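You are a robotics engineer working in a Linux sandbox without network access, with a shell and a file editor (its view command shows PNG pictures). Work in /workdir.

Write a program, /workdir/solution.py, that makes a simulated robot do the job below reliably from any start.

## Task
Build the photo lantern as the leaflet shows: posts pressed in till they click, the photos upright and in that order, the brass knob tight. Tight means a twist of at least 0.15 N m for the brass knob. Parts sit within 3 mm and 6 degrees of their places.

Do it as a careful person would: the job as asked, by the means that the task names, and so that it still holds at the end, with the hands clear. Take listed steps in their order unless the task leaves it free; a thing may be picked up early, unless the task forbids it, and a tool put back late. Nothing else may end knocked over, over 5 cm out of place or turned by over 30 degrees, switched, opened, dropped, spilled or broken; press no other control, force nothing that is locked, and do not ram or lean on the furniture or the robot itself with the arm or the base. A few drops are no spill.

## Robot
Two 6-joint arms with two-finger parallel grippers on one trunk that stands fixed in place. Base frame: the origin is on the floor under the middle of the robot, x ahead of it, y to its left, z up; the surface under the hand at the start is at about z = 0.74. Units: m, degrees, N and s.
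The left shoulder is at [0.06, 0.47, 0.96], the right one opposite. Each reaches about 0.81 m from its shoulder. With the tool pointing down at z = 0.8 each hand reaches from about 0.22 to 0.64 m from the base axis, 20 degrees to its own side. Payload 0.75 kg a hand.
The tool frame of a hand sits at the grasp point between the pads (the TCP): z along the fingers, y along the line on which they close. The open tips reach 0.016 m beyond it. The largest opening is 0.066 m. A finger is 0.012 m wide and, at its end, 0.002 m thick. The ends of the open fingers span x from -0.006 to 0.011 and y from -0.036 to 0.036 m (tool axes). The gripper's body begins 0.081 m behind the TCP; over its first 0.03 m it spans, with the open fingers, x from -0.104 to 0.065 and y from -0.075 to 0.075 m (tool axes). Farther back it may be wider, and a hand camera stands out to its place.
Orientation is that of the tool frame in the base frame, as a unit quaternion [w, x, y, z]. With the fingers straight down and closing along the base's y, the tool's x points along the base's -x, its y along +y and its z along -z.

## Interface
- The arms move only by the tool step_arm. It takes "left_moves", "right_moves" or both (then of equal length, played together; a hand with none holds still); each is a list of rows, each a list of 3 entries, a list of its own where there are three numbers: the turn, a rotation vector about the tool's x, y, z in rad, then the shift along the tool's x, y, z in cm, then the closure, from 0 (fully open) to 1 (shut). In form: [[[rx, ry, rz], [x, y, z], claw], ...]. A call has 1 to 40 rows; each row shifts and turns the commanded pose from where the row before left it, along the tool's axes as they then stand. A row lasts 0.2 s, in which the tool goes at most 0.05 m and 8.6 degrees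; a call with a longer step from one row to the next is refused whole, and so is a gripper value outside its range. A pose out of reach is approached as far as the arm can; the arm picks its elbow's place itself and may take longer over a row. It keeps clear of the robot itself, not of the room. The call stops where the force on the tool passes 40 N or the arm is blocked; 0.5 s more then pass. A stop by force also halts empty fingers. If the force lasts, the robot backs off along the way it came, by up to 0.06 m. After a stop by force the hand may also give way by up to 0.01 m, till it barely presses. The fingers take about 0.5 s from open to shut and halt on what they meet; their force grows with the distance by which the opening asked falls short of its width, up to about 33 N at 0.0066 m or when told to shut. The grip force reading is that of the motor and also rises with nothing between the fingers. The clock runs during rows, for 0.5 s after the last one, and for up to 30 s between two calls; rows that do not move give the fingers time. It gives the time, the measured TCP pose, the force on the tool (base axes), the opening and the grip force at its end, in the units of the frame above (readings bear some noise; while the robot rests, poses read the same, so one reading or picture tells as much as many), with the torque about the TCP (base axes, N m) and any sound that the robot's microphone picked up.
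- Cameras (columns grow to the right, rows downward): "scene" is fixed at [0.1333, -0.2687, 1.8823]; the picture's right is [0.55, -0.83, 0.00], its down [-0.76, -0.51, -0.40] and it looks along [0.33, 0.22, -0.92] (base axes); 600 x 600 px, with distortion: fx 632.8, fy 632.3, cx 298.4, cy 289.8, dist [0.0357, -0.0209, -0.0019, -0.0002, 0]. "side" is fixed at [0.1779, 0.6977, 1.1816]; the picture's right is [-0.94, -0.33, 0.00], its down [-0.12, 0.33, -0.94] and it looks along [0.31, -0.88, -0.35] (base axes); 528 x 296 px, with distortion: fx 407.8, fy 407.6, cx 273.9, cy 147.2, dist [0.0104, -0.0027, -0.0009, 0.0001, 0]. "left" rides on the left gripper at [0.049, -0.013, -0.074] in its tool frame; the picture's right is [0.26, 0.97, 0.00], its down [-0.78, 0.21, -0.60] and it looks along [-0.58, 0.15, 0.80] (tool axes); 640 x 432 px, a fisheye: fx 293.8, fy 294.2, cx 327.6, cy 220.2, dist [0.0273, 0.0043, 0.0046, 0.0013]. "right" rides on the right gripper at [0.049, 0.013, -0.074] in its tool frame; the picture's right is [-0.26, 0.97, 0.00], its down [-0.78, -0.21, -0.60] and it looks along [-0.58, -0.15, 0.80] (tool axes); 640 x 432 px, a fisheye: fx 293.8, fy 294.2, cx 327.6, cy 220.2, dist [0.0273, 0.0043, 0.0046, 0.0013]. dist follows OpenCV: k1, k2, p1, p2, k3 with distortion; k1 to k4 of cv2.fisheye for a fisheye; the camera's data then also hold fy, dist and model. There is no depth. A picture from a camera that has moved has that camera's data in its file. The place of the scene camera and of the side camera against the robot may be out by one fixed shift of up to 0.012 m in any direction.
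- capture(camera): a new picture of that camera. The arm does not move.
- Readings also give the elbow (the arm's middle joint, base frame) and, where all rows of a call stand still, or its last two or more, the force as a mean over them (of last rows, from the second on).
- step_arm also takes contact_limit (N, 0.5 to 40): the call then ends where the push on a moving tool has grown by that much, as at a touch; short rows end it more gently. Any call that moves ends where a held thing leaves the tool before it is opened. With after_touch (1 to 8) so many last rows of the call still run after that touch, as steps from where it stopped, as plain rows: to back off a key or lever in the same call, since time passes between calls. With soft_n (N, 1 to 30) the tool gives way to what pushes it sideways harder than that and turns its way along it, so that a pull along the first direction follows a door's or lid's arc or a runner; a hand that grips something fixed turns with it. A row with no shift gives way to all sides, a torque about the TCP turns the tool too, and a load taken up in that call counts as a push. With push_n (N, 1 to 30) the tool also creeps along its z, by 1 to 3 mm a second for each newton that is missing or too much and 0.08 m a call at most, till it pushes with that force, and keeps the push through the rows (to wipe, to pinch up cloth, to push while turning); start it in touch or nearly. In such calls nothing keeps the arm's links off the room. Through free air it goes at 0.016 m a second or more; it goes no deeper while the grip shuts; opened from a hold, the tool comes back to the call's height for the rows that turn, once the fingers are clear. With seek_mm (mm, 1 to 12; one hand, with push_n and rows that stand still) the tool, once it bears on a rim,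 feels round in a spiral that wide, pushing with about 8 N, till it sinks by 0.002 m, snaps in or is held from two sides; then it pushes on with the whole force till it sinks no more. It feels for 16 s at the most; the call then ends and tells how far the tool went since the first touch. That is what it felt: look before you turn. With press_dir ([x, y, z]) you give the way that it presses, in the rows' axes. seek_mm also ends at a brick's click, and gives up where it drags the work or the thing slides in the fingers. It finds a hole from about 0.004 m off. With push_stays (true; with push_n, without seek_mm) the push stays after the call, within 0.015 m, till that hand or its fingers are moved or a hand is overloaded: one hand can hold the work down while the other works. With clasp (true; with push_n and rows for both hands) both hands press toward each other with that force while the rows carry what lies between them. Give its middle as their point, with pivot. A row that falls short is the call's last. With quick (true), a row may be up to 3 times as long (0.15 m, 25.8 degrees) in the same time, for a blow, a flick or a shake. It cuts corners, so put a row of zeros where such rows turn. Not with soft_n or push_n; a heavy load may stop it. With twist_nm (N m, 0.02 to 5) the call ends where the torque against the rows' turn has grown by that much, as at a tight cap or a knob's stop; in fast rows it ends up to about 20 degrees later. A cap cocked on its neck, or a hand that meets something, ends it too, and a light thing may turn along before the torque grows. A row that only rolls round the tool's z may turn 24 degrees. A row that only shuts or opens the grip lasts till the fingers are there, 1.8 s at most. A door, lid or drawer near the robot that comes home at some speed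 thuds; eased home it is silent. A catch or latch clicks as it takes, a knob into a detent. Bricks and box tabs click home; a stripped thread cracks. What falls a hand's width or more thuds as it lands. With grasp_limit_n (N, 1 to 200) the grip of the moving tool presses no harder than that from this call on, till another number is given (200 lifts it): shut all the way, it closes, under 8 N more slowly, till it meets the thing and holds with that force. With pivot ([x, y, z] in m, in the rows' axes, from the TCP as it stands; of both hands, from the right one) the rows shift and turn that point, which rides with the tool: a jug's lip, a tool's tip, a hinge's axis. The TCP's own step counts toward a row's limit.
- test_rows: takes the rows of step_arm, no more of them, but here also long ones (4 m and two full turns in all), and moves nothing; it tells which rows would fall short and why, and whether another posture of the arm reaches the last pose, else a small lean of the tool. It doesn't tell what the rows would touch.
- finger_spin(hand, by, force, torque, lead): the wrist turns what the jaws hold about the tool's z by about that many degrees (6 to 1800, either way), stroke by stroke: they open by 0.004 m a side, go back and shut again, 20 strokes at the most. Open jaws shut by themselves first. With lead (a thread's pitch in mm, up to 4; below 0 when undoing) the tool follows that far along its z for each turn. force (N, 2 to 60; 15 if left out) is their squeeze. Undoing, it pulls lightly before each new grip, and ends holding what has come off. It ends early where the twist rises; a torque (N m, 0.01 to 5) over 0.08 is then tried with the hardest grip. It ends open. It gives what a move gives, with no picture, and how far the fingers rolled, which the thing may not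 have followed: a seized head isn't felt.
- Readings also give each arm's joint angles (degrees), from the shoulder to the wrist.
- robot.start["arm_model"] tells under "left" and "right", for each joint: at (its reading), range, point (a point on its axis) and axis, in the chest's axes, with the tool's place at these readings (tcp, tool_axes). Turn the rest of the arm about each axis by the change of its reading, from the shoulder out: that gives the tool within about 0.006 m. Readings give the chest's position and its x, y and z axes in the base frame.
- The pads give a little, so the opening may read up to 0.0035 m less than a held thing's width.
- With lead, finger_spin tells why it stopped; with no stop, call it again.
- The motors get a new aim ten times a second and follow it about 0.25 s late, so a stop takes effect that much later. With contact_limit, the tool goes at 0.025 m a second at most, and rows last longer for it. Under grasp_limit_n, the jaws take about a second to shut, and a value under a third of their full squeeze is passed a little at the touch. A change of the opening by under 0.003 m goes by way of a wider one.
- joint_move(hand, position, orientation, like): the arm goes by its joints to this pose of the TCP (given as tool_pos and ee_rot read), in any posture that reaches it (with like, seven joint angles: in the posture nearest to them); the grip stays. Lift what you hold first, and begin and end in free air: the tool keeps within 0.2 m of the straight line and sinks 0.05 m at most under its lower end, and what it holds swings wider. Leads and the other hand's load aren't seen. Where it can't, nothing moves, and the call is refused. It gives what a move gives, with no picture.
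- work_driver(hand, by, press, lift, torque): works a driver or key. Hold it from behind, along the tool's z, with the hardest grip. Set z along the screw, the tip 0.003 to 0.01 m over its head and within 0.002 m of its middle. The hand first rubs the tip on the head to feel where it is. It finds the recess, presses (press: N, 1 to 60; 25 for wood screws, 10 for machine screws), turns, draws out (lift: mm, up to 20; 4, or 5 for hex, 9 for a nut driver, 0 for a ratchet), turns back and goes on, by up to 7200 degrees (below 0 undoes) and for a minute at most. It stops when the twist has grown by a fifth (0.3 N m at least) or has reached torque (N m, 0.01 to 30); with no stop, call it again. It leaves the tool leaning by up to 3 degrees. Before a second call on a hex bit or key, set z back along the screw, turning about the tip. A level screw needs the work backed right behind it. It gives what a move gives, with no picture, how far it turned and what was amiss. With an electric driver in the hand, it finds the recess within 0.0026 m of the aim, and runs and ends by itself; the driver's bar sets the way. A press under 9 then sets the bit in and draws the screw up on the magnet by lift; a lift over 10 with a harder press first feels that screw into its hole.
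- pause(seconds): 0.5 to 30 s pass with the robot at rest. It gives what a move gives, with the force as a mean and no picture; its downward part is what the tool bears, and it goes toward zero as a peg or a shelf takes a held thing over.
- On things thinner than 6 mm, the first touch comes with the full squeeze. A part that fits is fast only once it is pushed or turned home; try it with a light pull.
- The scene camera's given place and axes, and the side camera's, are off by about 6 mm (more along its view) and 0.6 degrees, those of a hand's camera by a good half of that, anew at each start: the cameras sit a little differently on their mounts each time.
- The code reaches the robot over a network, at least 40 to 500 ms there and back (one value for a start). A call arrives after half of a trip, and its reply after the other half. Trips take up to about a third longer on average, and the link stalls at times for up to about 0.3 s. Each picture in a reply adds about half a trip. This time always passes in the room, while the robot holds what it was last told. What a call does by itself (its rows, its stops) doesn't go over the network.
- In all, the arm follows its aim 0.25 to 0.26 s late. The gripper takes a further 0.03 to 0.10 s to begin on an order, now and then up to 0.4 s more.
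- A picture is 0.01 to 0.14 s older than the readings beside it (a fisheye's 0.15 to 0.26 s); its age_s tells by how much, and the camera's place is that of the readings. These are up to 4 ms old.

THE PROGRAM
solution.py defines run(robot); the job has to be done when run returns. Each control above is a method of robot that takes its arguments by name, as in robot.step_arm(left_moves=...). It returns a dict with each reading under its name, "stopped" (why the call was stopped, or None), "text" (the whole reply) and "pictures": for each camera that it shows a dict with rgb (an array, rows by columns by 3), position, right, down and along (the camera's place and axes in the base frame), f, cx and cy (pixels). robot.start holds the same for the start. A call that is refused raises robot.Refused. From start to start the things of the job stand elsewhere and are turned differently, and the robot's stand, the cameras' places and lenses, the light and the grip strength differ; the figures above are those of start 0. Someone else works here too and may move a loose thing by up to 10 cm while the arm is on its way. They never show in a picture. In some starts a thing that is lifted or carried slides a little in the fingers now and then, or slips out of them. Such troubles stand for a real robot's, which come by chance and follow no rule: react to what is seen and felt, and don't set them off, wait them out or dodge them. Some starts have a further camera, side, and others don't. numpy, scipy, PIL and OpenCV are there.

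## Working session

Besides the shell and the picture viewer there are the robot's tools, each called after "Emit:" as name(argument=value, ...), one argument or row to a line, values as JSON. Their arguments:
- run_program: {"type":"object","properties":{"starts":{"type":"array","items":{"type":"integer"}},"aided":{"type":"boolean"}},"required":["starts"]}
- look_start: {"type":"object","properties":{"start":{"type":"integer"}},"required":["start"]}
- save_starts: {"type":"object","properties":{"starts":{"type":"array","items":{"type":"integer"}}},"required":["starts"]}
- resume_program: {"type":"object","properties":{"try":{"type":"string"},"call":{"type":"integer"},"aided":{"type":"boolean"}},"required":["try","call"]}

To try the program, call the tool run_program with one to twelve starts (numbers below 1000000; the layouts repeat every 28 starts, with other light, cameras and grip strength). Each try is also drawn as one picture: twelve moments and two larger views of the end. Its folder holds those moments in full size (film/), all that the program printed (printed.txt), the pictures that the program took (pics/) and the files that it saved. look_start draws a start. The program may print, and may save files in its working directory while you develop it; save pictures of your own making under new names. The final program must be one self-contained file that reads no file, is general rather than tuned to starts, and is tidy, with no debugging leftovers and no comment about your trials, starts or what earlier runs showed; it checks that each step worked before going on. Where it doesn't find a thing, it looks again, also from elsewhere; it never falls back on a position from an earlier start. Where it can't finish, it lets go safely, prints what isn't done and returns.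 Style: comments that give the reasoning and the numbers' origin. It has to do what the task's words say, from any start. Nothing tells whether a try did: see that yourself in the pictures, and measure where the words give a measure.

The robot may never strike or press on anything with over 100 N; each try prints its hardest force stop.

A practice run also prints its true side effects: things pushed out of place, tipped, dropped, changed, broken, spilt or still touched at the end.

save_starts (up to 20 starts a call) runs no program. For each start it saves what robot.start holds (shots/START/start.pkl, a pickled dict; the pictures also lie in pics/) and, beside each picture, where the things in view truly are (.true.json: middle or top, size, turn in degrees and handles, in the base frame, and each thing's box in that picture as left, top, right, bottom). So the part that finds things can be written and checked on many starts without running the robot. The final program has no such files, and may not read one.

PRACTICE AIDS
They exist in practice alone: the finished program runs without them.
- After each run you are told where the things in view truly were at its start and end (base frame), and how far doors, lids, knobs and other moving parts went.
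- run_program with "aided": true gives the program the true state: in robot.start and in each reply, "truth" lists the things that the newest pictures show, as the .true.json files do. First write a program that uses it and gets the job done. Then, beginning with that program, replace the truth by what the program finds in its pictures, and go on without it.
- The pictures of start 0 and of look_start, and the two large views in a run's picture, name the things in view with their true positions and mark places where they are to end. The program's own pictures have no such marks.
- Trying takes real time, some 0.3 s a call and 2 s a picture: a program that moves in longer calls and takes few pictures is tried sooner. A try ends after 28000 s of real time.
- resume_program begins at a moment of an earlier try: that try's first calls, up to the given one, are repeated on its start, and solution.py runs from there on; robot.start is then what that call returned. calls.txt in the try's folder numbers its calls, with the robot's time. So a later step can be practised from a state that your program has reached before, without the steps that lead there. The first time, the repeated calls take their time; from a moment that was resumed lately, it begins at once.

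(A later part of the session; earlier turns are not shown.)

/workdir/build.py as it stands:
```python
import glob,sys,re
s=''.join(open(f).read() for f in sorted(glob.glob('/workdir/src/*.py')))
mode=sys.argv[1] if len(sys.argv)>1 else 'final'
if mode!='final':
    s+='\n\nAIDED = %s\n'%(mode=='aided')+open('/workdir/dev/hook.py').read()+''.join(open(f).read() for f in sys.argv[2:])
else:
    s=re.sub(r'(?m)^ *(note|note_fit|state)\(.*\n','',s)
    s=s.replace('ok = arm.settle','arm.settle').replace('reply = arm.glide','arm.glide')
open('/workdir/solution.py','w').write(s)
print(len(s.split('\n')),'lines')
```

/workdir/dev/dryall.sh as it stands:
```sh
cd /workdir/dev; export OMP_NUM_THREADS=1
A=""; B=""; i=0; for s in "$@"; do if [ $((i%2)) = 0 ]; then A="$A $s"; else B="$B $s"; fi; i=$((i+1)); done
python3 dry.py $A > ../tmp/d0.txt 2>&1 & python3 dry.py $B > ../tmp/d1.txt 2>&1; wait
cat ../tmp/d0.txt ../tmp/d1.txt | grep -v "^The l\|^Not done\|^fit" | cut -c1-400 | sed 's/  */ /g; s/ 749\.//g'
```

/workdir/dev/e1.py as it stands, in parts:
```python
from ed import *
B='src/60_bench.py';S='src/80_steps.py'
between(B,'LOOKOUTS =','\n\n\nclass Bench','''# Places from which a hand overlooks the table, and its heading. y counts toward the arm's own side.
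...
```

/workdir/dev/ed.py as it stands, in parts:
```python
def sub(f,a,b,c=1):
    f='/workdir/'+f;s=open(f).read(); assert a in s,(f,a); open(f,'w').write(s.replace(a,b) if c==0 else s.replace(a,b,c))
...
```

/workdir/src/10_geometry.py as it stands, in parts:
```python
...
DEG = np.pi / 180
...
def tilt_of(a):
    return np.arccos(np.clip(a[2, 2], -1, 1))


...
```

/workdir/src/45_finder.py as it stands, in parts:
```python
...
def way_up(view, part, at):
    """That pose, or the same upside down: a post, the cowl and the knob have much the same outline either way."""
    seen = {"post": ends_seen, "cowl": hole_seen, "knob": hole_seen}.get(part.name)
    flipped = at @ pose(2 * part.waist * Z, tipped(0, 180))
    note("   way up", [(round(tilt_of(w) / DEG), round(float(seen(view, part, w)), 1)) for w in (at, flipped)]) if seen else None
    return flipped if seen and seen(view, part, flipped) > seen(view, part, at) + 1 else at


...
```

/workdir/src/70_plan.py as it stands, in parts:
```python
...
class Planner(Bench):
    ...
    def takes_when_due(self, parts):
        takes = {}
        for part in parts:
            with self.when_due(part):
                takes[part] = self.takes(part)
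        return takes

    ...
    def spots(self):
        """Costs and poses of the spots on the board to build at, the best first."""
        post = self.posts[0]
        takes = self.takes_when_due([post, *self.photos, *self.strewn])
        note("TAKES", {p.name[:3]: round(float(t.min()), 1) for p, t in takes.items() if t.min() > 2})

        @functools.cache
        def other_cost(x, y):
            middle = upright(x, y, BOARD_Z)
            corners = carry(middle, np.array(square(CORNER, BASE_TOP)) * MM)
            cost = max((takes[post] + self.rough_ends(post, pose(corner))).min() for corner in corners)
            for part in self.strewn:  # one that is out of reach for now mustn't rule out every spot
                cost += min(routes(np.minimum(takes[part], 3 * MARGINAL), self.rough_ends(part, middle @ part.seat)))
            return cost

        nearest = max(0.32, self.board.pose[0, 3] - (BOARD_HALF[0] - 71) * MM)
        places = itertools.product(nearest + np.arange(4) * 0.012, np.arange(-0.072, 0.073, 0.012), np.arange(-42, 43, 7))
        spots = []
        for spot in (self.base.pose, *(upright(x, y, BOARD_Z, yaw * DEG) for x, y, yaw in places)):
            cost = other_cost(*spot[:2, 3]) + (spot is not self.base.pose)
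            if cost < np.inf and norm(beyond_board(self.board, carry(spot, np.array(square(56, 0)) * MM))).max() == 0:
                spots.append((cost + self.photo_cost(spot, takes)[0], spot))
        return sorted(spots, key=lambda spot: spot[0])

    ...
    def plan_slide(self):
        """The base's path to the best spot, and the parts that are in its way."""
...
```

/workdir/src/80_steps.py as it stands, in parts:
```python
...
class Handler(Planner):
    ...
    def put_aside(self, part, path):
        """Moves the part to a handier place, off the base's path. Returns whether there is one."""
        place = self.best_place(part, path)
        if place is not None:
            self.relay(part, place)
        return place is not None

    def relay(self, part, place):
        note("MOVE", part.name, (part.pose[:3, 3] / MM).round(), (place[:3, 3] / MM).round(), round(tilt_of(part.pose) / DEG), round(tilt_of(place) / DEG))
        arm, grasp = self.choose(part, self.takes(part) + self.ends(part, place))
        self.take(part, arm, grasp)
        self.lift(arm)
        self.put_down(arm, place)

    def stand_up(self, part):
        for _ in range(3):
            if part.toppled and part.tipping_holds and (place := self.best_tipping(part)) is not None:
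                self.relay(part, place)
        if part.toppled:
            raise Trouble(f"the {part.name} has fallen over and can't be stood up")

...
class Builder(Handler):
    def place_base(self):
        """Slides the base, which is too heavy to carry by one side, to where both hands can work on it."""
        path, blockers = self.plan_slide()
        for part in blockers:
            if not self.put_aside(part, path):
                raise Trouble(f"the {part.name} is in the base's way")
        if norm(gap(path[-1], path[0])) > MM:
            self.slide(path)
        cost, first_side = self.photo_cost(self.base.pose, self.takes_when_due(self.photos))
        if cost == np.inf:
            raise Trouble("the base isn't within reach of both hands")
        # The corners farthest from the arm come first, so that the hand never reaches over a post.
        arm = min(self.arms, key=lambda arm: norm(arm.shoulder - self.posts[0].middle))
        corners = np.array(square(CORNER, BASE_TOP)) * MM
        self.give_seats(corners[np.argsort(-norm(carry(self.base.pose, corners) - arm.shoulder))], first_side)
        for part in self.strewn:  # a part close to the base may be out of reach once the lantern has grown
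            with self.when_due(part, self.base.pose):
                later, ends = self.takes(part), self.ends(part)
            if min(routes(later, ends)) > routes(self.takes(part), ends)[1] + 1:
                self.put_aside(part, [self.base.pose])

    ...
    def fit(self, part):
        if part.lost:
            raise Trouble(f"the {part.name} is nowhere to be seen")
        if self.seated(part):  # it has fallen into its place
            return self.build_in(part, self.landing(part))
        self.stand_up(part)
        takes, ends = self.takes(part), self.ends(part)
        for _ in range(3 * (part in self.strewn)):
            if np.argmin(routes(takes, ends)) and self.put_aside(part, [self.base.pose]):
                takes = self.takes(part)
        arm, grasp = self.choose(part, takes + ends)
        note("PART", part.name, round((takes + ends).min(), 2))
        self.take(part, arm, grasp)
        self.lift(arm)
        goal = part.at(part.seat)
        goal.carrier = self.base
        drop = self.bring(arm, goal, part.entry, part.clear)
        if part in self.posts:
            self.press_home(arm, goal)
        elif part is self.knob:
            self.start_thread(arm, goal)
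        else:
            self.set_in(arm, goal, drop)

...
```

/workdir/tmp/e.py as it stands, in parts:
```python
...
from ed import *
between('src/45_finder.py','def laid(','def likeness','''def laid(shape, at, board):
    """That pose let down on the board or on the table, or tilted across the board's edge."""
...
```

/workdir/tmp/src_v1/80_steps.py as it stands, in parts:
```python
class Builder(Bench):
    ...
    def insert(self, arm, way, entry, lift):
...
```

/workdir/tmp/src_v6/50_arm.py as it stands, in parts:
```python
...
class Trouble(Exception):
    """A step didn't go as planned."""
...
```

```bash
cd /workdir; export OMP_NUM_THREADS=1; cp -r src tmp/src_v7
python3 - <<'E'
import sys;sys.path.insert(0,'dev')
from ed import *
sub('src/45_finder.py',"    return flipped if seen and seen(view, part, flipped) > seen(view, part, at) + 1 else at",
"""    if not seen or tilt_of(flipped) > (max(part.tilts) + 45) * DEG:  # no post stands on its peg
        return at
    return flipped if seen(view, part, flipped) > max(seen(view, part, at), 0) + 1 else at""")
sub('src/80_steps.py',"""                self.relay(part, place)
        if part.toppled:
            raise Trouble(f"the {part.name} has fallen over and can't be stood up")
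""","""                self.relay(part, place)
""")
sub('src/80_steps.py',"""        self.stand_up(part)
        takes, ends""","""        self.stand_up(part)
        if part.toppled:
            raise Trouble(f"the {part.name} has fallen over and can't be stood up")
        takes, ends""")
sub('src/80_steps.py',"""        path, blockers = self.plan_slide()
""","""        for part in self.strewn:
            self.stand_up(part)
        path, blockers = self.plan_slide()
""")
sub('src/80_steps.py',"if part.toppled and part.tipping_holds and (place","if part.toppled and part.tipping_holds and not part.lost and (place")
sub('src/70_plan.py',"""        post = self.posts[0]
        takes = self.takes_when_due([post, *self.photos, *self.strewn])
""","""        post, strewn = self.posts[0], [part for part in self.strewn if not part.toppled]
        takes = self.takes_when_due([post, *self.photos, *strewn])
""")
sub('src/70_plan.py',"            for part in self.strewn:  # one that is out of reach","            for part in strewn:  # one that is out of reach")
E
cat src/00_header.py src/50_arm.py
```

```text
"""Builds the photo lantern: base, four posts, votive, four photos, deck, roof, cowl and brass knob.

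The parts fit within about a millimetre, while the arms are soft and err by several. So nothing rests
on the readings alone. Every thing has a model of its edges, and each picture is fitted with all of them:
the project board and its grid give the frame, and the same fit tells where the parts lie, how a held
part sits in the fingers, and how far the arm truly is from its readings.

The base is first slid to where both hands reach over it. Then each part is taken, looked at in the
fingers, set over its place by sight, felt in by force, and checked: a post by its click, the knob by its
twist, the others by sight. After any trouble the hands are freed, whatever has been moved or has slipped
is looked for again, and the step begins anew.
"""


# ---------------------------------------------------------------------------
# One arm: its kinematics, its joints' friction, and how far it truly is from its readings
# ---------------------------------------------------------------------------

# Links (m) and the upper arm's bend, from robot.start["arm_model"].
UPPER_ARM, FOREARM, HAND, BEND = 0.3059, 0.300, 0.1997, 11.23 * DEG
STRETCH = 0.603  # shoulder to wrist at most, which leaves the elbow bent by 11 degrees
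# The joints' ranges less a margin. The wrist stays bent, so that its two rolls never line up.
LOWEST = np.array([-120, -85, 0, -150, 10, -168]) * DEG
HIGHEST = np.array([120, 68.5, 158, 150, 120, 168]) * DEG
# A joint moves only once its command leads it by its sag plus or minus its friction (measured by
# moving to and fro). The sag is per metre of level distance from the joint to the tool.
SAG = np.array([0, 2.8, 1.2, 2, 2, 0]) * DEG
FRICTION = np.array([0.14, 1.18, 0.41, 0.08, 0.22, 0.1]) * DEG
# The tool wanders by 0.4 mm while it moves in rows up to this long, and by three times as much in rows of 30 mm.
GENTLE = 5 * MM
WANDER = spread(0.4, 0.1)
OPEN = 0.066
TOUCH = 22  # N; above all that the joints' friction shows in the force reading
MARGINAL = 10  # the cost of what can only just be done; ordinary costs are about 1
LOCAL = slice(-6, None)  # the error terms that hold only near the present posture


class Trouble(Exception):
    """A step didn't go as planned."""


class Arm:
    def __init__(self, robot, side):
        self.robot, self.side = robot, side
        start = robot.start
        self.shoulder = np.add(start["chest position"], start["arm_model"][side]["point"][1])
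        self.signs = np.array([-1, 1, 1, -1, 1, -1] if side == "left" else [1] * 6)
        self.claw, self.clicked = 0.0, False
        self.load = self.grip = None  # the thing in the fingers and its pose in the tool's frame
        self.friction = FRICTION
        count = self.error_terms(HIGHEST).shape[1]
        self.errors, self.doubt = np.zeros(count), np.eye(count)
        self.read(start)
        self.aim = self.balanced(self.q)  # the joint angles of the commanded pose, as far as they are known
        self.view, self.looked_from = None, self.q
        self.mount = inverse(self.reading) @ camera_pose(start["pictures"][side])

    # -- Kinematics

    def chain(self, q):
        """The poses of upper arm, forearm and tool, and the tool's Jacobian."""
        waist = turn(q[0] * Z)
        upper = pose(self.shoulder, waist @ turn((q[1] + BEND) * Y))
        fore = pose(carry(upper, UPPER_ARM * Z), waist @ turn((q[1] + q[2]) * Y))
        wrist, rolled = carry(fore, FOREARM * Z), fore[:3, :3] @ turn(q[3] * Z)
        axes = rolled @ turn(q[4] * Y) @ turn(q[5] * Z)
        tool = pose(wrist + HAND * axes[:, 2], axes)
        about = np.array([Z, waist[:, 1], waist[:, 1], fore[:3, 2], rolled[:, 1], axes[:, 2]])
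        levers = tool[:3, 3] - np.array([self.shoulder, self.shoulder, fore[:3, 3], wrist, wrist, wrist])
        return upper, fore, tool, np.c_[np.cross(about, levers), about].T

    def joints_for(self, reading):
        """The joint angles for a pose as read (stretched at most to STRETCH), and the stretch it asks."""
        to = carry(reading, -HAND * Z) - self.shoulder
        length = np.clip(norm(to), 0.1, STRETCH)
        elbow = np.arccos((length ** 2 - UPPER_ARM ** 2 - FOREARM ** 2) / (2 * UPPER_ARM * FOREARM))
        shoulder = np.arccos(to[2] / norm(to)) - np.arctan2(FOREARM * np.sin(elbow), UPPER_ARM + FOREARM * np.cos(elbow))
        waist = np.arctan2(to[1], to[0])
        rest = (turn(waist * Z) @ turn((shoulder + elbow) * Y)).T @ reading[:3, :3]
        return np.array([waist, shoulder - BEND, elbow + BEND, np.arctan2(rest[1, 2], rest[0, 2]),
                         tilt_of(rest), np.arctan2(rest[2, 1], -rest[2, 0])]), norm(to)

    def error_terms(self, q):
        """How each unknown error, at its usual size, takes the true tool away from the read one."""
        _, _, tool, jacobian = self.chain(q)
        zeros = jacobian * np.array([0.7, 0.7, 0.7, 2.5, 2.5, 2.5]) * DEG    # the joints' zero marks
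        bending = -jacobian[:, 1:5] * jacobian[2, 1:5] * 2 * DEG             # links that give under their weight
        hand = both(tool[:3, :3]) @ spread(5, 1) ** 0.5                      # the hand on its flange
        stand = np.c_[np.eye(6)[:, :3] * (13 * MM, 13 * MM, 2 * MM),         # the shoulder against the board
                      np.r_[np.cross(Z, tool[:3, 3] - 0.45 * X), Z] * 0.7 * DEG]
        return np.c_[zeros, bending, hand, stand, spread(0.7, 0.15) ** 0.5]

    def tool_at(self, q):
        return nudged(self.chain(q)[2], self.error_terms(q) @ self.errors)

    def solve(self, tool, rounds=3):
        """The joint angles that truly put the tool at that pose, and the stretch it asks."""
        q, stretch = self.joints_for(tool)
        for _ in range(rounds):
            q, stretch = self.joints_for(nudged(tool, -self.error_terms(q) @ self.errors))
        return q, stretch

    def strain(self, tool):
        """How awkward a pose is: about 1 near a limit, MARGINAL at it, infinite beyond."""
        if self.joints_for(tool)[1] > STRETCH + 0.05:
            return np.inf
        q, stretch = self.solve(tool, 1)
        spare = np.minimum(q - LOWEST, HIGHEST - q).min()
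        if stretch > STRETCH + MM or spare < -DEG:
            return np.inf
        return (max(0, stretch - STRETCH + 0.035) / 0.03) ** 2 + max(0, 1 - spare / (20 * DEG)) ** 2 \
            + 0.04 * (q[3] ** 2 + q[5] ** 2) + MARGINAL * (stretch > STRETCH - 6 * MM or spare < 3 * DEG)

    def hand(self, tool, width, margin=-0.3 * MM):
        """The two fingers and the palm."""
        fingers = [Thing("finger", FINGERS[s], tool @ pose(s * width / 2 * Y), margin=margin) for s in FINGERS]
        return fingers + [Thing("palm", PALM, tool, margin=margin)]

    def links(self, q):
        return [Thing("link", LINK, at) for at in self.chain(q)[:2]]

    def body(self, margin=0.0):
        return self.hand(self.tool, self.width, margin) + self.links(self.q)

    # -- What the readings and the camera tell

    def read(self, reply):
        def value(name):
            return np.array(reply[f"{self.side}_{name}"])

        self.width, self.force, self.torque = float(value("width")), value("contact_force"), value("torque")
        self.reading = pose(value("tool_pos"), Rotation.from_quat(np.roll(value("ee_rot"), -1)).as_matrix())
        # The joints read to 0.1 degrees, which is 1 mm at the hand; the pose fills in the rest.
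        q = value("joint angles")[[0, 1, 3, 4, 5, 6]] * self.signs * DEG
        _, _, tool, jacobian = self.chain(q)
        weighted = jacobian.T @ np.linalg.inv(spread(0.04, 0.04))
        self.q = q + np.linalg.solve(weighted @ jacobian + np.eye(6) / (0.1 * DEG) ** 2, weighted @ gap(self.reading, tool))
        self.follow()

    def follow(self):
        self.tool = self.tool_at(self.q)
        if self.load:
            now = self.tool @ self.grip
            self.load.cov = turned_cov(self.load.cov, now[:3, :3] @ self.load.pose[:3, :3].T)
            self.load.pose = now

    def grips(self, part):
        """Whether the opening fits the part; the pads give by about 1 mm."""
        return abs(self.width + MM - part.width) < min(0.4 * part.width, 4 * MM)

    def snap(self):
        """A view from the hand's camera, and the covariance of the tool's pose in it."""
        self.call("pause", seconds=0.5)  # a picture is up to 0.26 s old
        picture = self.robot.capture(camera=self.side)["pictures"][self.side]
        fading = np.ones(len(self.errors))
        fading[LOCAL] = 0.9 * np.exp(-norm(self.q - self.looked_from) / (25 * DEG))
        self.errors = self.errors * fading
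        self.doubt = self.doubt * np.outer(fading, fading) + np.diag(1 - fading ** 2)
        self.looked_from = self.q
        self.follow()
        self.view = View(picture, self.tool, self.mount)
        self.view.riders = self.hand(np.eye(4), self.width, 1.2 * MM)[:2]
        return self.view, self.tool_cov()

    def imagined_view(self, tool):
        """The camera with the open hand at that pose; its picture means nothing."""
        view = copy.copy(self.view)
        view.anchor, view.riders = tool, self.hand(np.eye(4), OPEN)[:2]
        return view

    def tool_cov(self):
        terms = self.error_terms(self.q)
        return terms @ self.doubt @ terms.T

    def unsure(self):
        """About how far the tool may be from where it is thought to be."""
        return np.trace(self.tool_cov()[:3, :3]) ** 0.5

    def forget(self):
        self.doubt = 0.75 * self.doubt + 0.25 * np.eye(len(self.doubt))

    def learn(self, tool, cov):
        """A Kalman update of the errors, from the tool's pose and covariance after a fit."""
        before = self.tool_cov()
        gain = self.doubt @ self.error_terms(self.q).T @ np.linalg.inv(before)
        as_read = self.chain(self.q)[2]
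        self.errors = self.errors + gain @ (gap(tool, as_read) - gap(self.tool, as_read))
        self.doubt = self.doubt + gain @ (cov - before) @ gain.T
        self.follow()

    def find_camera(self, picture):
        """The camera sits a few millimetres off its stated place: the fingers' edges tell where."""
        view = View(picture, np.eye(4), self.mount)
        fit = view.find_self(self.hand(np.eye(4), self.width)[:2], spread(3.4, 0.25))
        self.mount = view.camera
        return fit.share()

    # -- Moving

    def call(self, name, **arguments):
        reply = getattr(self.robot, name)(**arguments)
        self.read(reply)
        self.clicked = self.clicked or "snap" in reply["text"].partition("heard")[2]
        return reply

    def balanced(self, q):
        """The command that just carries the arm's weight at these joint angles."""
        return q + SAG * self.chain(q)[3][2]

    def play(self, path, rest=0, free=True, pace=GENTLE, **options):
        """Goes through joint angles, with each joint's command led past its friction.

        In free air, a joint that ends off its goal shows that its lead was misjudged.
        In touch (free is False) it is being held back, and nothing is learnt from it.
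        """
        rows, goal, sense = [], self.q, np.zeros(6)
        now = self.chain(self.aim)[2]
        for q in path:
            q = np.clip(q, LOWEST - 1.5 * DEG, HIGHEST + 1.5 * DEG)
            moves = abs(q - goal) > 0.02 * DEG
            sense, goal = np.where(moves, np.sign(q - goal), sense), np.where(moves, q, goal)
            self.aim = self.balanced(goal) + sense * self.friction
            before, now = now, self.chain(self.aim)[2]
            rows += rows_for(inverse(before) @ now, self.claw, pace)
        rows += rows_for(np.eye(4), self.claw, pace) * rest
        for first in range(0, len(rows), 40):
            reply = self.call("step_arm", **{self.side + "_moves": rows[first:first + 40]}, **options)
            if reply["stopped"] or "out of reach" in reply["text"]:
                self.aim = self.balanced(self.q)
                raise Trouble(reply["stopped"] or "out of reach")
        if free and len(path):
            # A miss within the tool's wander is mostly chance, so only a part of it counts.
            to_joints = np.linalg.inv(self.chain(goal)[3])
            miss, wander = goal - self.q, 2 * np.diag(to_joints @ WANDER @ to_joints.T) ** 0.5
            chance = np.clip(miss, -wander, wander)
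            self.aim = self.aim - miss + 0.6 * chance
            self.friction = np.clip(self.friction + 0.08 * sense * chance, FRICTION / 2, FRICTION * 2)
        return reply

    def glide(self, tool, step=8 * MM, **options):
        """Along a straight line, easing in and out."""
        change = gap(tool, self.tool)
        shares = eased(max(norm(change[:3]), 0.15 * norm(change[3:])) / step)
        path = [self.solve(nudged(self.tool, share * change))[0] for share in shares]
        return self.play(path, pace=max(GENTLE, 1.1 * step), **options)

    def settle(self, tool, point=np.zeros(3), sideways=0.6 * MM, height=1.5 * MM, angle=0.8 * DEG, tries=8):
        """Small steps, till the point (in the tool's frame) is where that pose of the tool puts it."""
        for _ in range(tries):
            miss = gap(tool @ pose(point), self.tool @ pose(point))
            if norm(miss[:2]) < sideways and abs(miss[2]) < height and norm(miss[3:]) < angle:
                return True
            if norm(self.force) > TOUCH:
                self.relax()
                break
            step = self.solve(tool)[0] - self.q
            self.play([self.q + np.clip(step, -3 * DEG, 3 * DEG)])
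        return False

    def relax(self):
        """Brings the command back to where the hand is, so that it presses on nothing."""
        self.play([self.q], free=False)

    def set_width(self, width):
        self.claw = float(np.clip(1 - width / OPEN, 0, 1))
        self.play([], rest=2)


def rows_for(step, claw, pace):
    """Rows for step_arm that make this step, each no longer than pace and within a row's limit of 8.6 degrees."""
    about = turn_vector(step[:3, :3])
    count = int(max(norm(step[:3, 3]) / pace, norm(about) / (8.3 * DEG))) + 1
    return [[(about / count).tolist(), (turn(-about * i / count) @ step[:3, 3] * 100 / count).tolist(), claw]
            for i in range(count)]


def eased(steps):
    """Shares of a way that is so many full steps long, with shorter steps at both ends."""
    count = int(np.ceil(steps + min(steps, 2)))
    speed = np.minimum(np.minimum(np.arange(count), np.arange(count)[::-1]) + 1, 3)
    return np.cumsum(speed) / speed.sum() if count else np.ones(1)
```

```bash
cd /workdir; export OMP_NUM_THREADS=1; bash dev/dryall.sh 15 12; python3 build.py; python3 -m pyflakes solution.py 2>&1 | head; awk 'length>125{c++} END{print c, "lines >125"}' solution.py; awk 'length>130{print FNR": "length}' solution.py; python3 build.py dev
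```

```text
tighten the knob: Builder.stroke() missing 1 required positional argument: 'twists'
15 t 628 cpu 56 SPOT 6.68 (([320., 36.]), -14, ['knob']) | MOVE knob [312. 60.] [320. 565. 740.] 0 0 | close up 8.6 ('right', ([195., 12., 982.]), 0) | close up 10.1 ('right', ([ 319., -65., 1037.]), 0) | TROUBLE 272 fit the knob Builder.stroke() missing 1 required positional argument: 'twists' Traceback (most recent call last):
 File "/workdir/src/80_steps.py", line 411, in build
 step()
 ~~~~^^
 File "/workdir/src/80_steps.py", line 264, in fit
 self.start_thread(arm, goal)
 ~~~~~~~~~~~~~~~~~^^^^^^^^^^^
 File "/workdir/src/80_steps.py", line 362, in start_thread
 self.stroke(arm, grasp, [])
 ~~~~~~~~~~~^^^^^^^^^^^^^^^^
 File "/workdir/dev/dry.py", line 28, in <lambda>
 Builder.stroke=lambda s,a,g,t:_st(s,a,g) or s.off_seat(s.knob)[2]<.0045
 ~~~^^^^^^^
TypeError: Builder.stroke() missing 1 required positional argument: 'twists'
 | TROUBLE 278 tighten the knob Builder.stroke() missing 1 required positional argument: 'twists' Traceback (most recent call last):
 File "/workdir/src/80_steps.py", line 411, in build
 step()
 ~~~~^^
 File "/workdir/src/80_steps.py", line 372, in tighten
 if self.stroke(arm, grasp, twists):
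 ~~~~~~~~~~~^^^^^^^^^^^^^^^^^^^^
 File "/workdir/dev/dry.py", line 28, in <lambda>
 Builder.stroke=lambda s,a,g,t:_st(s,a,g) or s.off_seat(s.knob)[2]<.0045
 ~~~^^^^^^^
TypeError: Builder.stroke() missing 1 required positional argument: 'twists'

tighten the knob: Builder.stroke() missing 1 required positional argument: 'twists'
12 t 630 cpu 56 SPOT 5.93 (([320., 24.]), 0, []) | MOVE knob [340. -64.] [444. 490. 740.] 0 0 | close up 10.5 ('right', ([ 370., -138., 951.]), 0) | TROUBLE 273 fit the knob Builder.stroke() missing 1 required positional argument: 'twists' Traceback (most recent call last):
 File "/workdir/src/80_steps.py", line 411, in build
 step()
 ~~~~^^
 File "/workdir/src/80_steps.py", line 264, in fit
 self.start_thread(arm, goal)
 ~~~~~~~~~~~~~~~~~^^^^^^^^^^^
 File "/workdir/src/80_steps.py", line 362, in start_thread
 self.stroke(arm, grasp, [])
 ~~~~~~~~~~~^^^^^^^^^^^^^^^^
 File "/workdir/dev/dry.py", line 28, in <lambda>
 Builder.stroke=lambda s,a,g,t:_st(s,a,g) or s.off_seat(s.knob)[2]<.0045
 ~~~^^^^^^^
TypeError: Builder.stroke() missing 1 required positional argument: 'twists'
 | TROUBLE 279 tighten the knob Builder.stroke() missing 1 required positional argument: 'twists' Traceback (most recent call last):
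 File "/workdir/src/80_steps.py", line 411, in build
 step()
 ~~~~^^
 File "/workdir/src/80_steps.py", line 372, in tighten
 if self.stroke(arm, grasp, twists):
 ~~~~~~~~~~~^^^^^^^^^^^^^^^^^^^^
 File "/workdir/dev/dry.py", line 28, in <lambda>
 Builder.stroke=lambda s,a,g,t:_st(s,a,g) or s.off_seat(s.knob)[2]<.0045
 ~~~^^^^^^^
TypeError: Builder.stroke() missing 1 required positional argument: 'twists'

2432 lines
python3.13: No module named pyflakes
3 lines >125
1905: 136
2582 lines
```

```bash
cd /workdir; export OMP_NUM_THREADS=1; sed -i 's/_st(s,a,g) or/_st(s,a,g,t) or/' dev/dry.py; bash dev/dryall.sh 9 | cut -c1-250; python3 build.py dev; grep -c Enough solution.py
```

```text
9 t 621 cpu 39 TAKES {'whi': 2.7} | SPOT 8.64 (([366., -24.]), -7, []) | PART white photo 3.74
2582 lines
0
```

Emit:
run_program(
  starts=[197,198,200,203,205,206,207,208],
)

```text
start 197: the program ran to its end; ended at 1440 s after 755 calls; force stops 0; side effects: none; picture: runs/036_start197/film.png
truly, at the start (base frame, m): weighted lantern base middle [0.565, 0.069, 0.764], turned -91.0 degrees; flameless votive middle [0.477, -0.267, 0.782], turned -44.0 degrees; spring photo middle [0.477, 0.215, 0.799], turned -89.0 degrees; summer photo middle [0.59, 0.341, 0.799], turned -89.0 degrees; autumn photo middle [0.475, 0.34, 0.799], turned -89.0 degrees; winter photo middle [0.592, 0.216, 0.799], turned -89.0 degrees; roof deck middle [0.382, 0.324, 0.78], turned 66.0 degrees; pitched roof middle [0.342, -0.056, 0.766], turned 171.0 degrees; roof cowl middle [0.4, -0.203, 0.755], turned -12.0 degrees; grooved post middle [0.593, -0.059, 0.812], turned -89.0 degrees; grooved post middle [0.593, -0.119, 0.812], turned -89.0 degrees; grooved post middle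 [0.594, -0.179, 0.812], turned -89.0 degrees; grooved post middle [0.595, -0.239, 0.812], turned -89.0 degrees; brass knob middle [0.482, -0.123, 0.759], turned 85.0 degrees; lantern project board middle [0.456, 0.064, 0.751], turned -89.0 degrees
truly, at the end (base frame, m): weighted lantern base middle [0.353, -0.022, 0.764], turned -104.0 degrees; flameless votive middle [0.354, -0.022, 0.807], turned 2.0 degrees; spring photo middle [0.397, -0.034, 0.829], turned -104.0 degrees; summer photo middle [0.364, 0.021, 0.829], turned -14.0 degrees; autumn photo middle [0.31, -0.011, 0.829], turned -104.0 degrees; winter photo middle [0.342, -0.066, 0.829], turned -14.0 degrees; roof deck middle [0.353, -0.022, 0.912], turned 75.0 degrees; pitched roof middle [0.354, -0.022, 0.908], turned 74.0 degrees; roof cowl middle [0.354, -0.022, 0.931], turned 15.0 degrees; grooved post middle [0.408, 0.01, 0.828], turned -15.0 degrees; grooved post middle [0.321, 0.033, 0.828], turned -15.0 degrees; grooved post middle [0.386, -0.077, 0.828], turned -15.0 degrees; grooved post middle [0.299, -0.055, 0.828], turned -15.0 degrees; brass knob middle [0.353, -0.022, 0.947], turned -146.0 degrees; yellow baby t-shirt middle [0.553, -0.828, 0.765], its own corners (two of the hem, then the upper outer ends) [[0.509, -0.807, 0.746], [0.541, -0.811, 0.747], [0.491, -0.798, 0.748], [0.584, -0.882, 0.746]], the middle of its top edge [0.561, -0.759, 0.747], 28% lying open; linen basket middle [0.545, -0.82, 0.757], turned -90.0 degrees
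fit the roof: the roof isn't where it was
The lantern is built.
real 2973 cpu 239 MB 362

start 198: the program ran to its end; ended at 1780 s after 927 calls; force stops 0; side effects: none; picture: runs/036_start198/film.png
truly, at the start (base frame, m): weighted lantern base middle [0.519, -0.018, 0.764], turned 77.0 degrees; flameless votive middle [0.3, -0.082, 0.782], turned -129.0 degrees; spring photo middle [0.484, 0.108, 0.799], turned -91.0 degrees; summer photo middle [0.6, 0.232, 0.799], turned -91.0 degrees; autumn photo middle [0.485, 0.233, 0.799], turned -91.0 degrees; winter photo middle [0.599, 0.107, 0.799], turned -91.0 degrees; roof deck middle [0.34, 0.126, 0.78], turned 2.0 degrees; pitched roof middle [0.464, -0.188, 0.766], turned -78.0 degrees; roof cowl middle [0.387, -0.037, 0.755], turned 144.0 degrees; grooved post middle [0.593, -0.168, 0.812], turned -91.0 degrees; grooved post middle [0.593, -0.228, 0.812], turned -91.0 degrees; grooved post middle [0.592, -0.288, 0.812], turned -91.0 degrees; grooved post middle [0.591, -0.348, 0.812], turned -91.0 degrees; brass knob middle [0.54, -0.29, 0.759], turned 132.0 degrees; lantern project board middle [0.46, -0.042, 0.751], turned -91.0 degrees
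truly, at the end (base frame, m): weighted lantern base middle [0.355, -0.02, 0.764], turned 80.0 degrees; flameless votive middle [0.356, -0.02, 0.807], turned -108.0 degrees; spring photo middle [0.399, -0.027, 0.829], turned -99.0 degrees; summer photo middle [0.363, 0.025, 0.829], turned -9.0 degrees; autumn photo middle [0.311, -0.012, 0.829], turned -100.0 degrees; winter photo middle [0.348, -0.064, 0.829], turned -9.0 degrees; roof deck middle [0.355, -0.02, 0.912], turned -10.0 degrees; pitched roof middle [0.355, -0.02, 0.908], turned -11.0 degrees; roof cowl middle [0.355, -0.02, 0.931], turned 107.0 degrees; grooved post middle [0.407, 0.017, 0.828], turned -10.0 degrees; grooved post middle [0.318, 0.032, 0.828], turned -10.0 degrees; grooved post middle [0.392, -0.071, 0.828], turned -10.0 degrees; grooved post middle [0.303, -0.056, 0.828], turned -10.0 degrees; brass knob middle [0.355, -0.02, 0.947], turned -68.0 degrees; yellow baby t-shirt middle [0.553, -0.928, 0.765], its own corners (two of the hem, then the upper outer ends) [[0.509, -0.907, 0.746], [0.541, -0.911, 0.747], [0.491, -0.898, 0.748], [0.584, -0.982, 0.746]], the middle of its top edge [0.561, -0.859, 0.747], 28% lying open; linen basket middle [0.545, -0.92, 0.757], turned -90.0 degrees
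The lantern is built.
real 4114 cpu 241 MB 352

start 200: the program ran to its end; ended at 1290 s after 665 calls; force stops 0; side effects: none; picture: runs/036_start200/film.png
truly, at the start (base frame, m): weighted lantern base middle [0.38, -0.016, 0.764], turned 157.0 degrees; flameless votive middle [0.55, -0.131, 0.782], turned -4.0 degrees; spring photo middle [0.485, 0.163, 0.799], turned -89.0 degrees; summer photo middle [0.598, 0.289, 0.799], turned -89.0 degrees; autumn photo middle [0.483, 0.288, 0.799], turned -89.0 degrees; winter photo middle [0.6, 0.164, 0.799], turned -89.0 degrees; roof deck middle [0.343, 0.175, 0.78], turned -7.0 degrees; pitched roof middle [0.368, -0.199, 0.766], turned -89.0 degrees; roof cowl middle [0.587, -0.016, 0.755], turned -175.0 degrees; grooved post middle [0.602, -0.111, 0.812], turned -89.0 degrees; grooved post middle [0.603, -0.17, 0.812], turned -89.0 degrees; grooved post middle [0.604, -0.23, 0.812], turned -89.0 degrees; grooved post middle [0.605, -0.29, 0.812], turned -89.0 degrees; brass knob middle [0.359, -0.304, 0.759], turned 119.0 degrees; lantern project board middle [0.465, 0.012, 0.751], turned -89.0 degrees; yellow baby t-shirt middle [0.554, -0.878, 0.765], its own corners (two of the hem, then the upper outer ends) [[0.509, -0.857, 0.746], [0.541, -0.861, 0.747], [0.492, -0.848, 0.748], [0.584, -0.932, 0.746]], the middle of its top edge [0.561, -0.809, 0.747], 28% lying open
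truly, at the end (base frame, m): weighted lantern base middle [0.368, -0.034, 0.764], turned 175.0 degrees; flameless votive middle [0.368, -0.033, 0.807], turned 51.0 degrees; spring photo middle [0.372, 0.011, 0.829], turned -5.0 degrees; summer photo middle [0.324, -0.03, 0.829], turned -95.0 degrees; autumn photo middle [0.365, -0.079, 0.829], turned -5.0 degrees; winter photo middle [0.413, -0.038, 0.829], turned -95.0 degrees; roof deck middle [0.368, -0.034, 0.912], turned -6.0 degrees; pitched roof middle [0.369, -0.033, 0.908], turned -6.0 degrees; roof cowl middle [0.368, -0.034, 0.931], turned -137.0 degrees; grooved post middle [0.417, 0.007, 0.828], turned -6.0 degrees; grooved post middle [0.327, 0.015, 0.828], turned -6.0 degrees; grooved post middle [0.409, -0.083, 0.828], turned -5.0 degrees; grooved post middle [0.319, -0.075, 0.828], turned -5.0 degrees; brass knob middle [0.368, -0.034, 0.947], turned -35.0 degrees; yellow baby t-shirt middle [0.554, -0.878, 0.765], its own corners (two of the hem, then the upper outer ends) [[0.509, -0.857, 0.746], [0.541, -0.861, 0.747], [0.492, -0.848, 0.748], [0.584, -0.932, 0.746]], the middle of its top edge [0.561, -0.809, 0.747], 28% lying open; linen basket middle [0.545, -0.87, 0.757], turned -90.0 degrees
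fit the knob: the base isn't where it was
fit the knob: stopped in row 5 (right hand): the held thing left the tool; the commanded pose is now the measured one
The lantern is built.
real 2709 cpu 218 MB 383

start 203: the program ran to its end; ended at 1512 s after 657 calls; force stops 0; side effects: none; picture: runs/036_start203/film.png
truly, at the start (base frame, m): weighted lantern base middle [0.41, 0.006, 0.764], turned -175.0 degrees; flameless votive middle [0.362, -0.152, 0.782], turned -175.0 degrees; spring photo middle [0.442, 0.165, 0.799], turned -90.0 degrees; summer photo middle [0.557, 0.29, 0.799], turned -90.0 degrees; autumn photo middle [0.442, 0.29, 0.799], turned -90.0 degrees; winter photo middle [0.557, 0.165, 0.799], turned -90.0 degrees; roof deck middle [0.339, 0.253, 0.78], turned -151.0 degrees; pitched roof middle [0.349, -0.313, 0.766], turned -112.0 degrees; roof cowl middle [0.279, -0.188, 0.755], turned -28.0 degrees; grooved post middle [0.555, -0.11, 0.812], turned -90.0 degrees; grooved post middle [0.555, -0.17, 0.812], turned -90.0 degrees; grooved post middle [0.555, -0.23, 0.812], turned -90.0 degrees; grooved post middle [0.555, -0.29, 0.812], turned -90.0 degrees; brass knob middle [0.51, -0.38, 0.75], turned -132.0 degrees; lantern project board middle [0.42, 0.015, 0.751], turned -90.0 degrees
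truly, at the end (base frame, m): weighted lantern base middle [0.318, -0.002, 0.764], turned 165.0 degrees; flameless votive middle [0.318, -0.001, 0.807], turned 178.0 degrees; spring photo middle [0.361, -0.014, 0.829], turned -105.0 degrees; summer photo middle [0.329, 0.041, 0.829], turned -15.0 degrees; autumn photo middle [0.274, 0.009, 0.829], turned -105.0 degrees; winter photo middle [0.306, -0.046, 0.829], turned -15.0 degrees; roof deck middle [0.318, -0.002, 0.912], turned 164.0 degrees; pitched roof middle [0.318, -0.002, 0.908], turned -106.0 degrees; roof cowl middle [0.317, -0.002, 0.931], turned -108.0 degrees; grooved post middle [0.373, 0.03, 0.828], turned -16.0 degrees; grooved post middle [0.286, 0.053, 0.828], turned -16.0 degrees; grooved post middle [0.349, -0.057, 0.828], turned -16.0 degrees; grooved post middle [0.262, -0.034, 0.828], turned -15.0 degrees; brass knob middle [0.318, -0.002, 0.947], turned 175.0 degrees; yellow baby t-shirt middle [0.503, -0.878, 0.765], its own corners (two of the hem, then the upper outer ends) [[0.459, -0.857, 0.746], [0.491, -0.861, 0.747], [0.441, -0.848, 0.748], [0.534, -0.932, 0.746]], the middle of its top edge [0.511, -0.809, 0.747], 28% lying open; linen basket middle [0.495, -0.87, 0.757], turned -90.0 degrees
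fit the votive: the votive isn't where it was
The lantern is built.
real 3220 cpu 220 MB 370

start 205: the program ran to its end; ended at 1226 s after 635 calls; force stops 0; side effects: none; picture: runs/036_start205/film.png
truly, at the start (base frame, m): weighted lantern base middle [0.359, -0.031, 0.764], turned 73.0 degrees; flameless votive middle [0.337, -0.146, 0.782], turned -142.0 degrees; spring photo middle [0.492, 0.115, 0.799], turned -90.0 degrees; summer photo middle [0.607, 0.24, 0.799], turned -90.0 degrees; autumn photo middle [0.492, 0.24, 0.799], turned -90.0 degrees; winter photo middle [0.607, 0.115, 0.799], turned -90.0 degrees; roof deck middle [0.389, 0.139, 0.78], turned 165.0 degrees; pitched roof middle [0.512, -0.351, 0.766], turned -85.0 degrees; roof cowl middle [0.62, -0.404, 0.751], turned -62.0 degrees; grooved post middle [0.605, -0.16, 0.812], turned -90.0 degrees; grooved post middle [0.605, -0.22, 0.812], turned -90.0 degrees; grooved post middle [0.605, -0.28, 0.812], turned -90.0 degrees; grooved post middle [0.605, -0.34, 0.812], turned -90.0 degrees; brass knob middle [0.406, -0.36, 0.759], turned -171.0 degrees; lantern project board middle [0.47, -0.035, 0.751], turned -90.0 degrees; yellow baby t-shirt middle [0.554, -0.928, 0.765], its own corners (two of the hem, then the upper outer ends) [[0.509, -0.907, 0.746], [0.541, -0.911, 0.747], [0.492, -0.898, 0.748], [0.584, -0.982, 0.746]], the middle of its top edge [0.561, -0.859, 0.747], 28% lying open
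truly, at the end (base frame, m): weighted lantern base middle [0.368, -0.023, 0.764], turned 77.0 degrees; flameless votive middle [0.369, -0.022, 0.807], turned -140.0 degrees; spring photo middle [0.412, -0.033, 0.829], turned -103.0 degrees; summer photo middle [0.379, 0.02, 0.829], turned -13.0 degrees; autumn photo middle [0.325, -0.013, 0.829], turned -103.0 degrees; winter photo middle [0.358, -0.067, 0.829], turned -13.0 degrees; roof deck middle [0.368, -0.023, 0.912], turned 76.0 degrees; pitched roof middle [0.367, -0.022, 0.908], turned -14.0 degrees; roof cowl middle [0.367, -0.023, 0.931], turned 55.0 degrees; grooved post middle [0.422, 0.011, 0.828], turned -14.0 degrees; grooved post middle [0.335, 0.031, 0.828], turned -14.0 degrees; grooved post middle [0.401, -0.077, 0.828], turned -14.0 degrees; grooved post middle [0.314, -0.056, 0.828], turned -14.0 degrees; brass knob middle [0.368, -0.023, 0.947], turned 45.0 degrees; yellow baby t-shirt middle [0.554, -0.928, 0.765], its own corners (two of the hem, then the upper outer ends) [[0.509, -0.907, 0.746], [0.541, -0.911, 0.747], [0.492, -0.898, 0.748], [0.584, -0.982, 0.746]], the middle of its top edge [0.561, -0.859, 0.747], 28% lying open; linen basket middle [0.545, -0.92, 0.757], turned -90.0 degrees
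The lantern is built.
real 2697 cpu 207 MB 344

start 206: the program ran to its end; ended at 1423 s after 729 calls; force stops 0; side effects: none; picture: runs/036_start206/film.png
truly, at the start (base frame, m): weighted lantern base middle [0.328, -0.117, 0.764], turned -12.0 degrees; flameless votive middle [0.561, 0.011, 0.782], turned 156.0 degrees; spring photo middle [0.442, 0.115, 0.799], turned -90.0 degrees; summer photo middle [0.557, 0.24, 0.799], turned -90.0 degrees; autumn photo middle [0.442, 0.24, 0.799], turned -90.0 degrees; winter photo middle [0.557, 0.115, 0.799], turned -90.0 degrees; roof deck middle [0.32, 0.101, 0.78], turned 98.0 degrees; pitched roof middle [0.321, -0.324, 0.766], turned -156.0 degrees; roof cowl middle [0.477, -0.199, 0.755], turned 17.0 degrees; grooved post middle [0.555, -0.16, 0.812], turned -90.0 degrees; grooved post middle [0.555, -0.22, 0.812], turned -90.0 degrees; grooved post middle [0.555, -0.28, 0.812], turned -90.0 degrees; grooved post middle [0.555, -0.34, 0.812], turned -90.0 degrees; brass knob middle [0.491, -0.091, 0.759], turned 49.0 degrees; lantern project board middle [0.42, -0.035, 0.751], turned -90.0 degrees; lantern leaflet middle [0.724, -0.145, 0.873], turned -92.0 degrees
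truly, at the end (base frame, m): weighted lantern base middle [0.322, 0.008, 0.764], turned -22.0 degrees; flameless votive middle [0.322, 0.008, 0.807], turned -76.0 degrees; spring photo middle [0.339, 0.05, 0.829], turned -21.0 degrees; summer photo middle [0.281, 0.024, 0.829], turned -112.0 degrees; autumn photo middle [0.306, -0.034, 0.829], turned -22.0 degrees; winter photo middle [0.364, -0.009, 0.829], turned -112.0 degrees; roof deck middle [0.322, 0.008, 0.912], turned 157.0 degrees; pitched roof middle [0.323, 0.008, 0.908], turned -113.0 degrees; roof cowl middle [0.323, 0.008, 0.931], turned 52.0 degrees; grooved post middle [0.381, 0.033, 0.828], turned -22.0 degrees; grooved post middle [0.297, 0.066, 0.828], turned -23.0 degrees; grooved post middle [0.347, -0.05, 0.828], turned -22.0 degrees; grooved post middle [0.264, -0.017, 0.828], turned -22.0 degrees; brass knob middle [0.322, 0.008, 0.947], turned -167.0 degrees; yellow baby t-shirt middle [0.503, -0.928, 0.765], its own corners (two of the hem, then the upper outer ends) [[0.459, -0.907, 0.746], [0.491, -0.911, 0.747], [0.441, -0.898, 0.748], [0.534, -0.982, 0.746]], the middle of its top edge [0.511, -0.859, 0.747], 28% lying open; linen basket middle [0.495, -0.92, 0.757], turned -90.0 degrees
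The lantern is built.
real 2955 cpu 233 MB 341

start 207: the program ran to its end; ended at 1554 s after 742 calls; force stops 0; side effects: none; picture: runs/036_start207/film.png
truly, at the start (base frame, m): weighted lantern base middle [0.537, 0.004, 0.764], turned -132.0 degrees; flameless votive middle [0.321, -0.106, 0.782], turned 108.0 degrees; spring photo middle [0.492, 0.156, 0.799], turned -91.0 degrees; summer photo middle [0.609, 0.279, 0.799], turned -91.0 degrees; autumn photo middle [0.494, 0.281, 0.799], turned -91.0 degrees; winter photo middle [0.607, 0.154, 0.799], turned -91.0 degrees; roof deck middle [0.362, 0.264, 0.78], turned -169.0 degrees; pitched roof middle [0.348, -0.22, 0.766], turned -23.0 degrees; roof cowl middle [0.333, 0.045, 0.755], turned 48.0 degrees; grooved post middle [0.601, -0.12, 0.812], turned -91.0 degrees; grooved post middle [0.6, -0.18, 0.812], turned -91.0 degrees; grooved post middle [0.599, -0.24, 0.812], turned -91.0 degrees; grooved post middle [0.598, -0.3, 0.812], turned -91.0 degrees; brass knob middle [0.487, -0.343, 0.759], turned 103.0 degrees; yellow baby t-shirt middle [0.554, -0.878, 0.765], its own corners (two of the hem, then the upper outer ends) [[0.509, -0.857, 0.746], [0.541, -0.861, 0.747], [0.492, -0.848, 0.748], [0.584, -0.932, 0.746]], the middle of its top edge [0.561, -0.809, 0.747], 28% lying open; linen basket middle [0.545, -0.87, 0.757], turned -90.0 degrees
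truly, at the end (base frame, m): weighted lantern base middle [0.363, -0.022, 0.764], turned -104.0 degrees; flameless votive middle [0.363, -0.021, 0.807], turned 121.0 degrees; spring photo middle [0.406, -0.033, 0.829], turned -104.0 degrees; summer photo middle [0.373, 0.021, 0.829], turned -14.0 degrees; autumn photo middle [0.319, -0.011, 0.829], turned -104.0 degrees; winter photo middle [0.352, -0.066, 0.829], turned -14.0 degrees; roof deck middle [0.363, -0.022, 0.912], turned 165.0 degrees; pitched roof middle [0.363, -0.021, 0.908], turned -15.0 degrees; roof cowl middle [0.363, -0.021, 0.931], turned -28.0 degrees; grooved post middle [0.417, 0.011, 0.828], turned -15.0 degrees; grooved post middle [0.33, 0.033, 0.828], turned -15.0 degrees; grooved post middle [0.395, -0.076, 0.828], turned -15.0 degrees; grooved post middle [0.308, -0.054, 0.828], turned -15.0 degrees; brass knob middle [0.363, -0.022, 0.947], turned -3.0 degrees; yellow baby t-shirt middle [0.554, -0.878, 0.765], its own corners (two of the hem, then the upper outer ends) [[0.509, -0.857, 0.746], [0.541, -0.861, 0.747], [0.492, -0.848, 0.748], [0.584, -0.932, 0.746]], the middle of its top edge [0.561, -0.809, 0.747], 28% lying open; linen basket middle [0.545, -0.87, 0.757], turned -90.0 degrees
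The lantern is built.
real 3088 cpu 227 MB 342

start 208: the program ran to its end; ended at 1402 s after 681 calls; force stops 0; side effects: none; picture: runs/036_start208/film.png
truly, at the start (base frame, m): weighted lantern base middle [0.46, 0.065, 0.764], turned -90.0 degrees; flameless votive middle [0.423, -0.166, 0.782], turned -85.0 degrees; spring photo middle [0.442, 0.215, 0.799], turned -90.0 degrees; summer photo middle [0.557, 0.34, 0.799], turned -90.0 degrees; autumn photo middle [0.442, 0.34, 0.799], turned -90.0 degrees; winter photo middle [0.557, 0.215, 0.799], turned -90.0 degrees; roof deck middle [0.363, 0.311, 0.78], turned 97.0 degrees; pitched roof middle [0.318, -0.209, 0.766], turned 180.0 degrees; roof cowl middle [0.348, 0.132, 0.755], turned -152.0 degrees; grooved post middle [0.555, -0.06, 0.812], turned -90.0 degrees; grooved post middle [0.555, -0.12, 0.812], turned -90.0 degrees; grooved post middle [0.555, -0.18, 0.812], turned -90.0 degrees; grooved post middle [0.555, -0.24, 0.812], turned -90.0 degrees; brass knob middle [0.34, -0.064, 0.759], turned -178.0 degrees; lantern project board middle [0.42, 0.065, 0.751], turned -90.0 degrees; lantern leaflet middle [0.726, 0.069, 0.873], turned -86.0 degrees
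truly, at the end (base frame, m): weighted lantern base middle [0.333, 0.024, 0.764], turned -90.0 degrees; flameless votive middle [0.333, 0.024, 0.807], turned -68.0 degrees; spring photo middle [0.378, 0.024, 0.829], turned -90.0 degrees; summer photo middle [0.333, 0.069, 0.829], turned 0.0 degrees; autumn photo middle [0.289, 0.024, 0.829], turned -90.0 degrees; winter photo middle [0.333, -0.021, 0.829], turned 0.0 degrees; roof deck middle [0.333, 0.024, 0.912], turned -1.0 degrees; pitched roof middle [0.333, 0.024, 0.908], turned -91.0 degrees; roof cowl middle [0.333, 0.024, 0.931], turned -111.0 degrees; grooved post middle [0.378, 0.069, 0.828], turned -1.0 degrees; grooved post middle [0.288, 0.069, 0.828], turned 0.0 degrees; grooved post middle [0.378, -0.021, 0.828], turned -1.0 degrees; grooved post middle [0.288, -0.021, 0.828], turned 0.0 degrees; brass knob middle [0.333, 0.024, 0.947], turned 123.0 degrees; yellow baby t-shirt middle [0.503, -0.828, 0.765], its own corners (two of the hem, then the upper outer ends) [[0.459, -0.807, 0.746], [0.491, -0.811, 0.747], [0.441, -0.798, 0.748], [0.534, -0.882, 0.746]], the middle of its top edge [0.511, -0.759, 0.747], 28% lying open; linen basket middle [0.495, -0.82, 0.757], turned -90.0 degrees
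fit the votive: the votive isn't where it was
The lantern is built.
real 2993 cpu 235 MB 367
```

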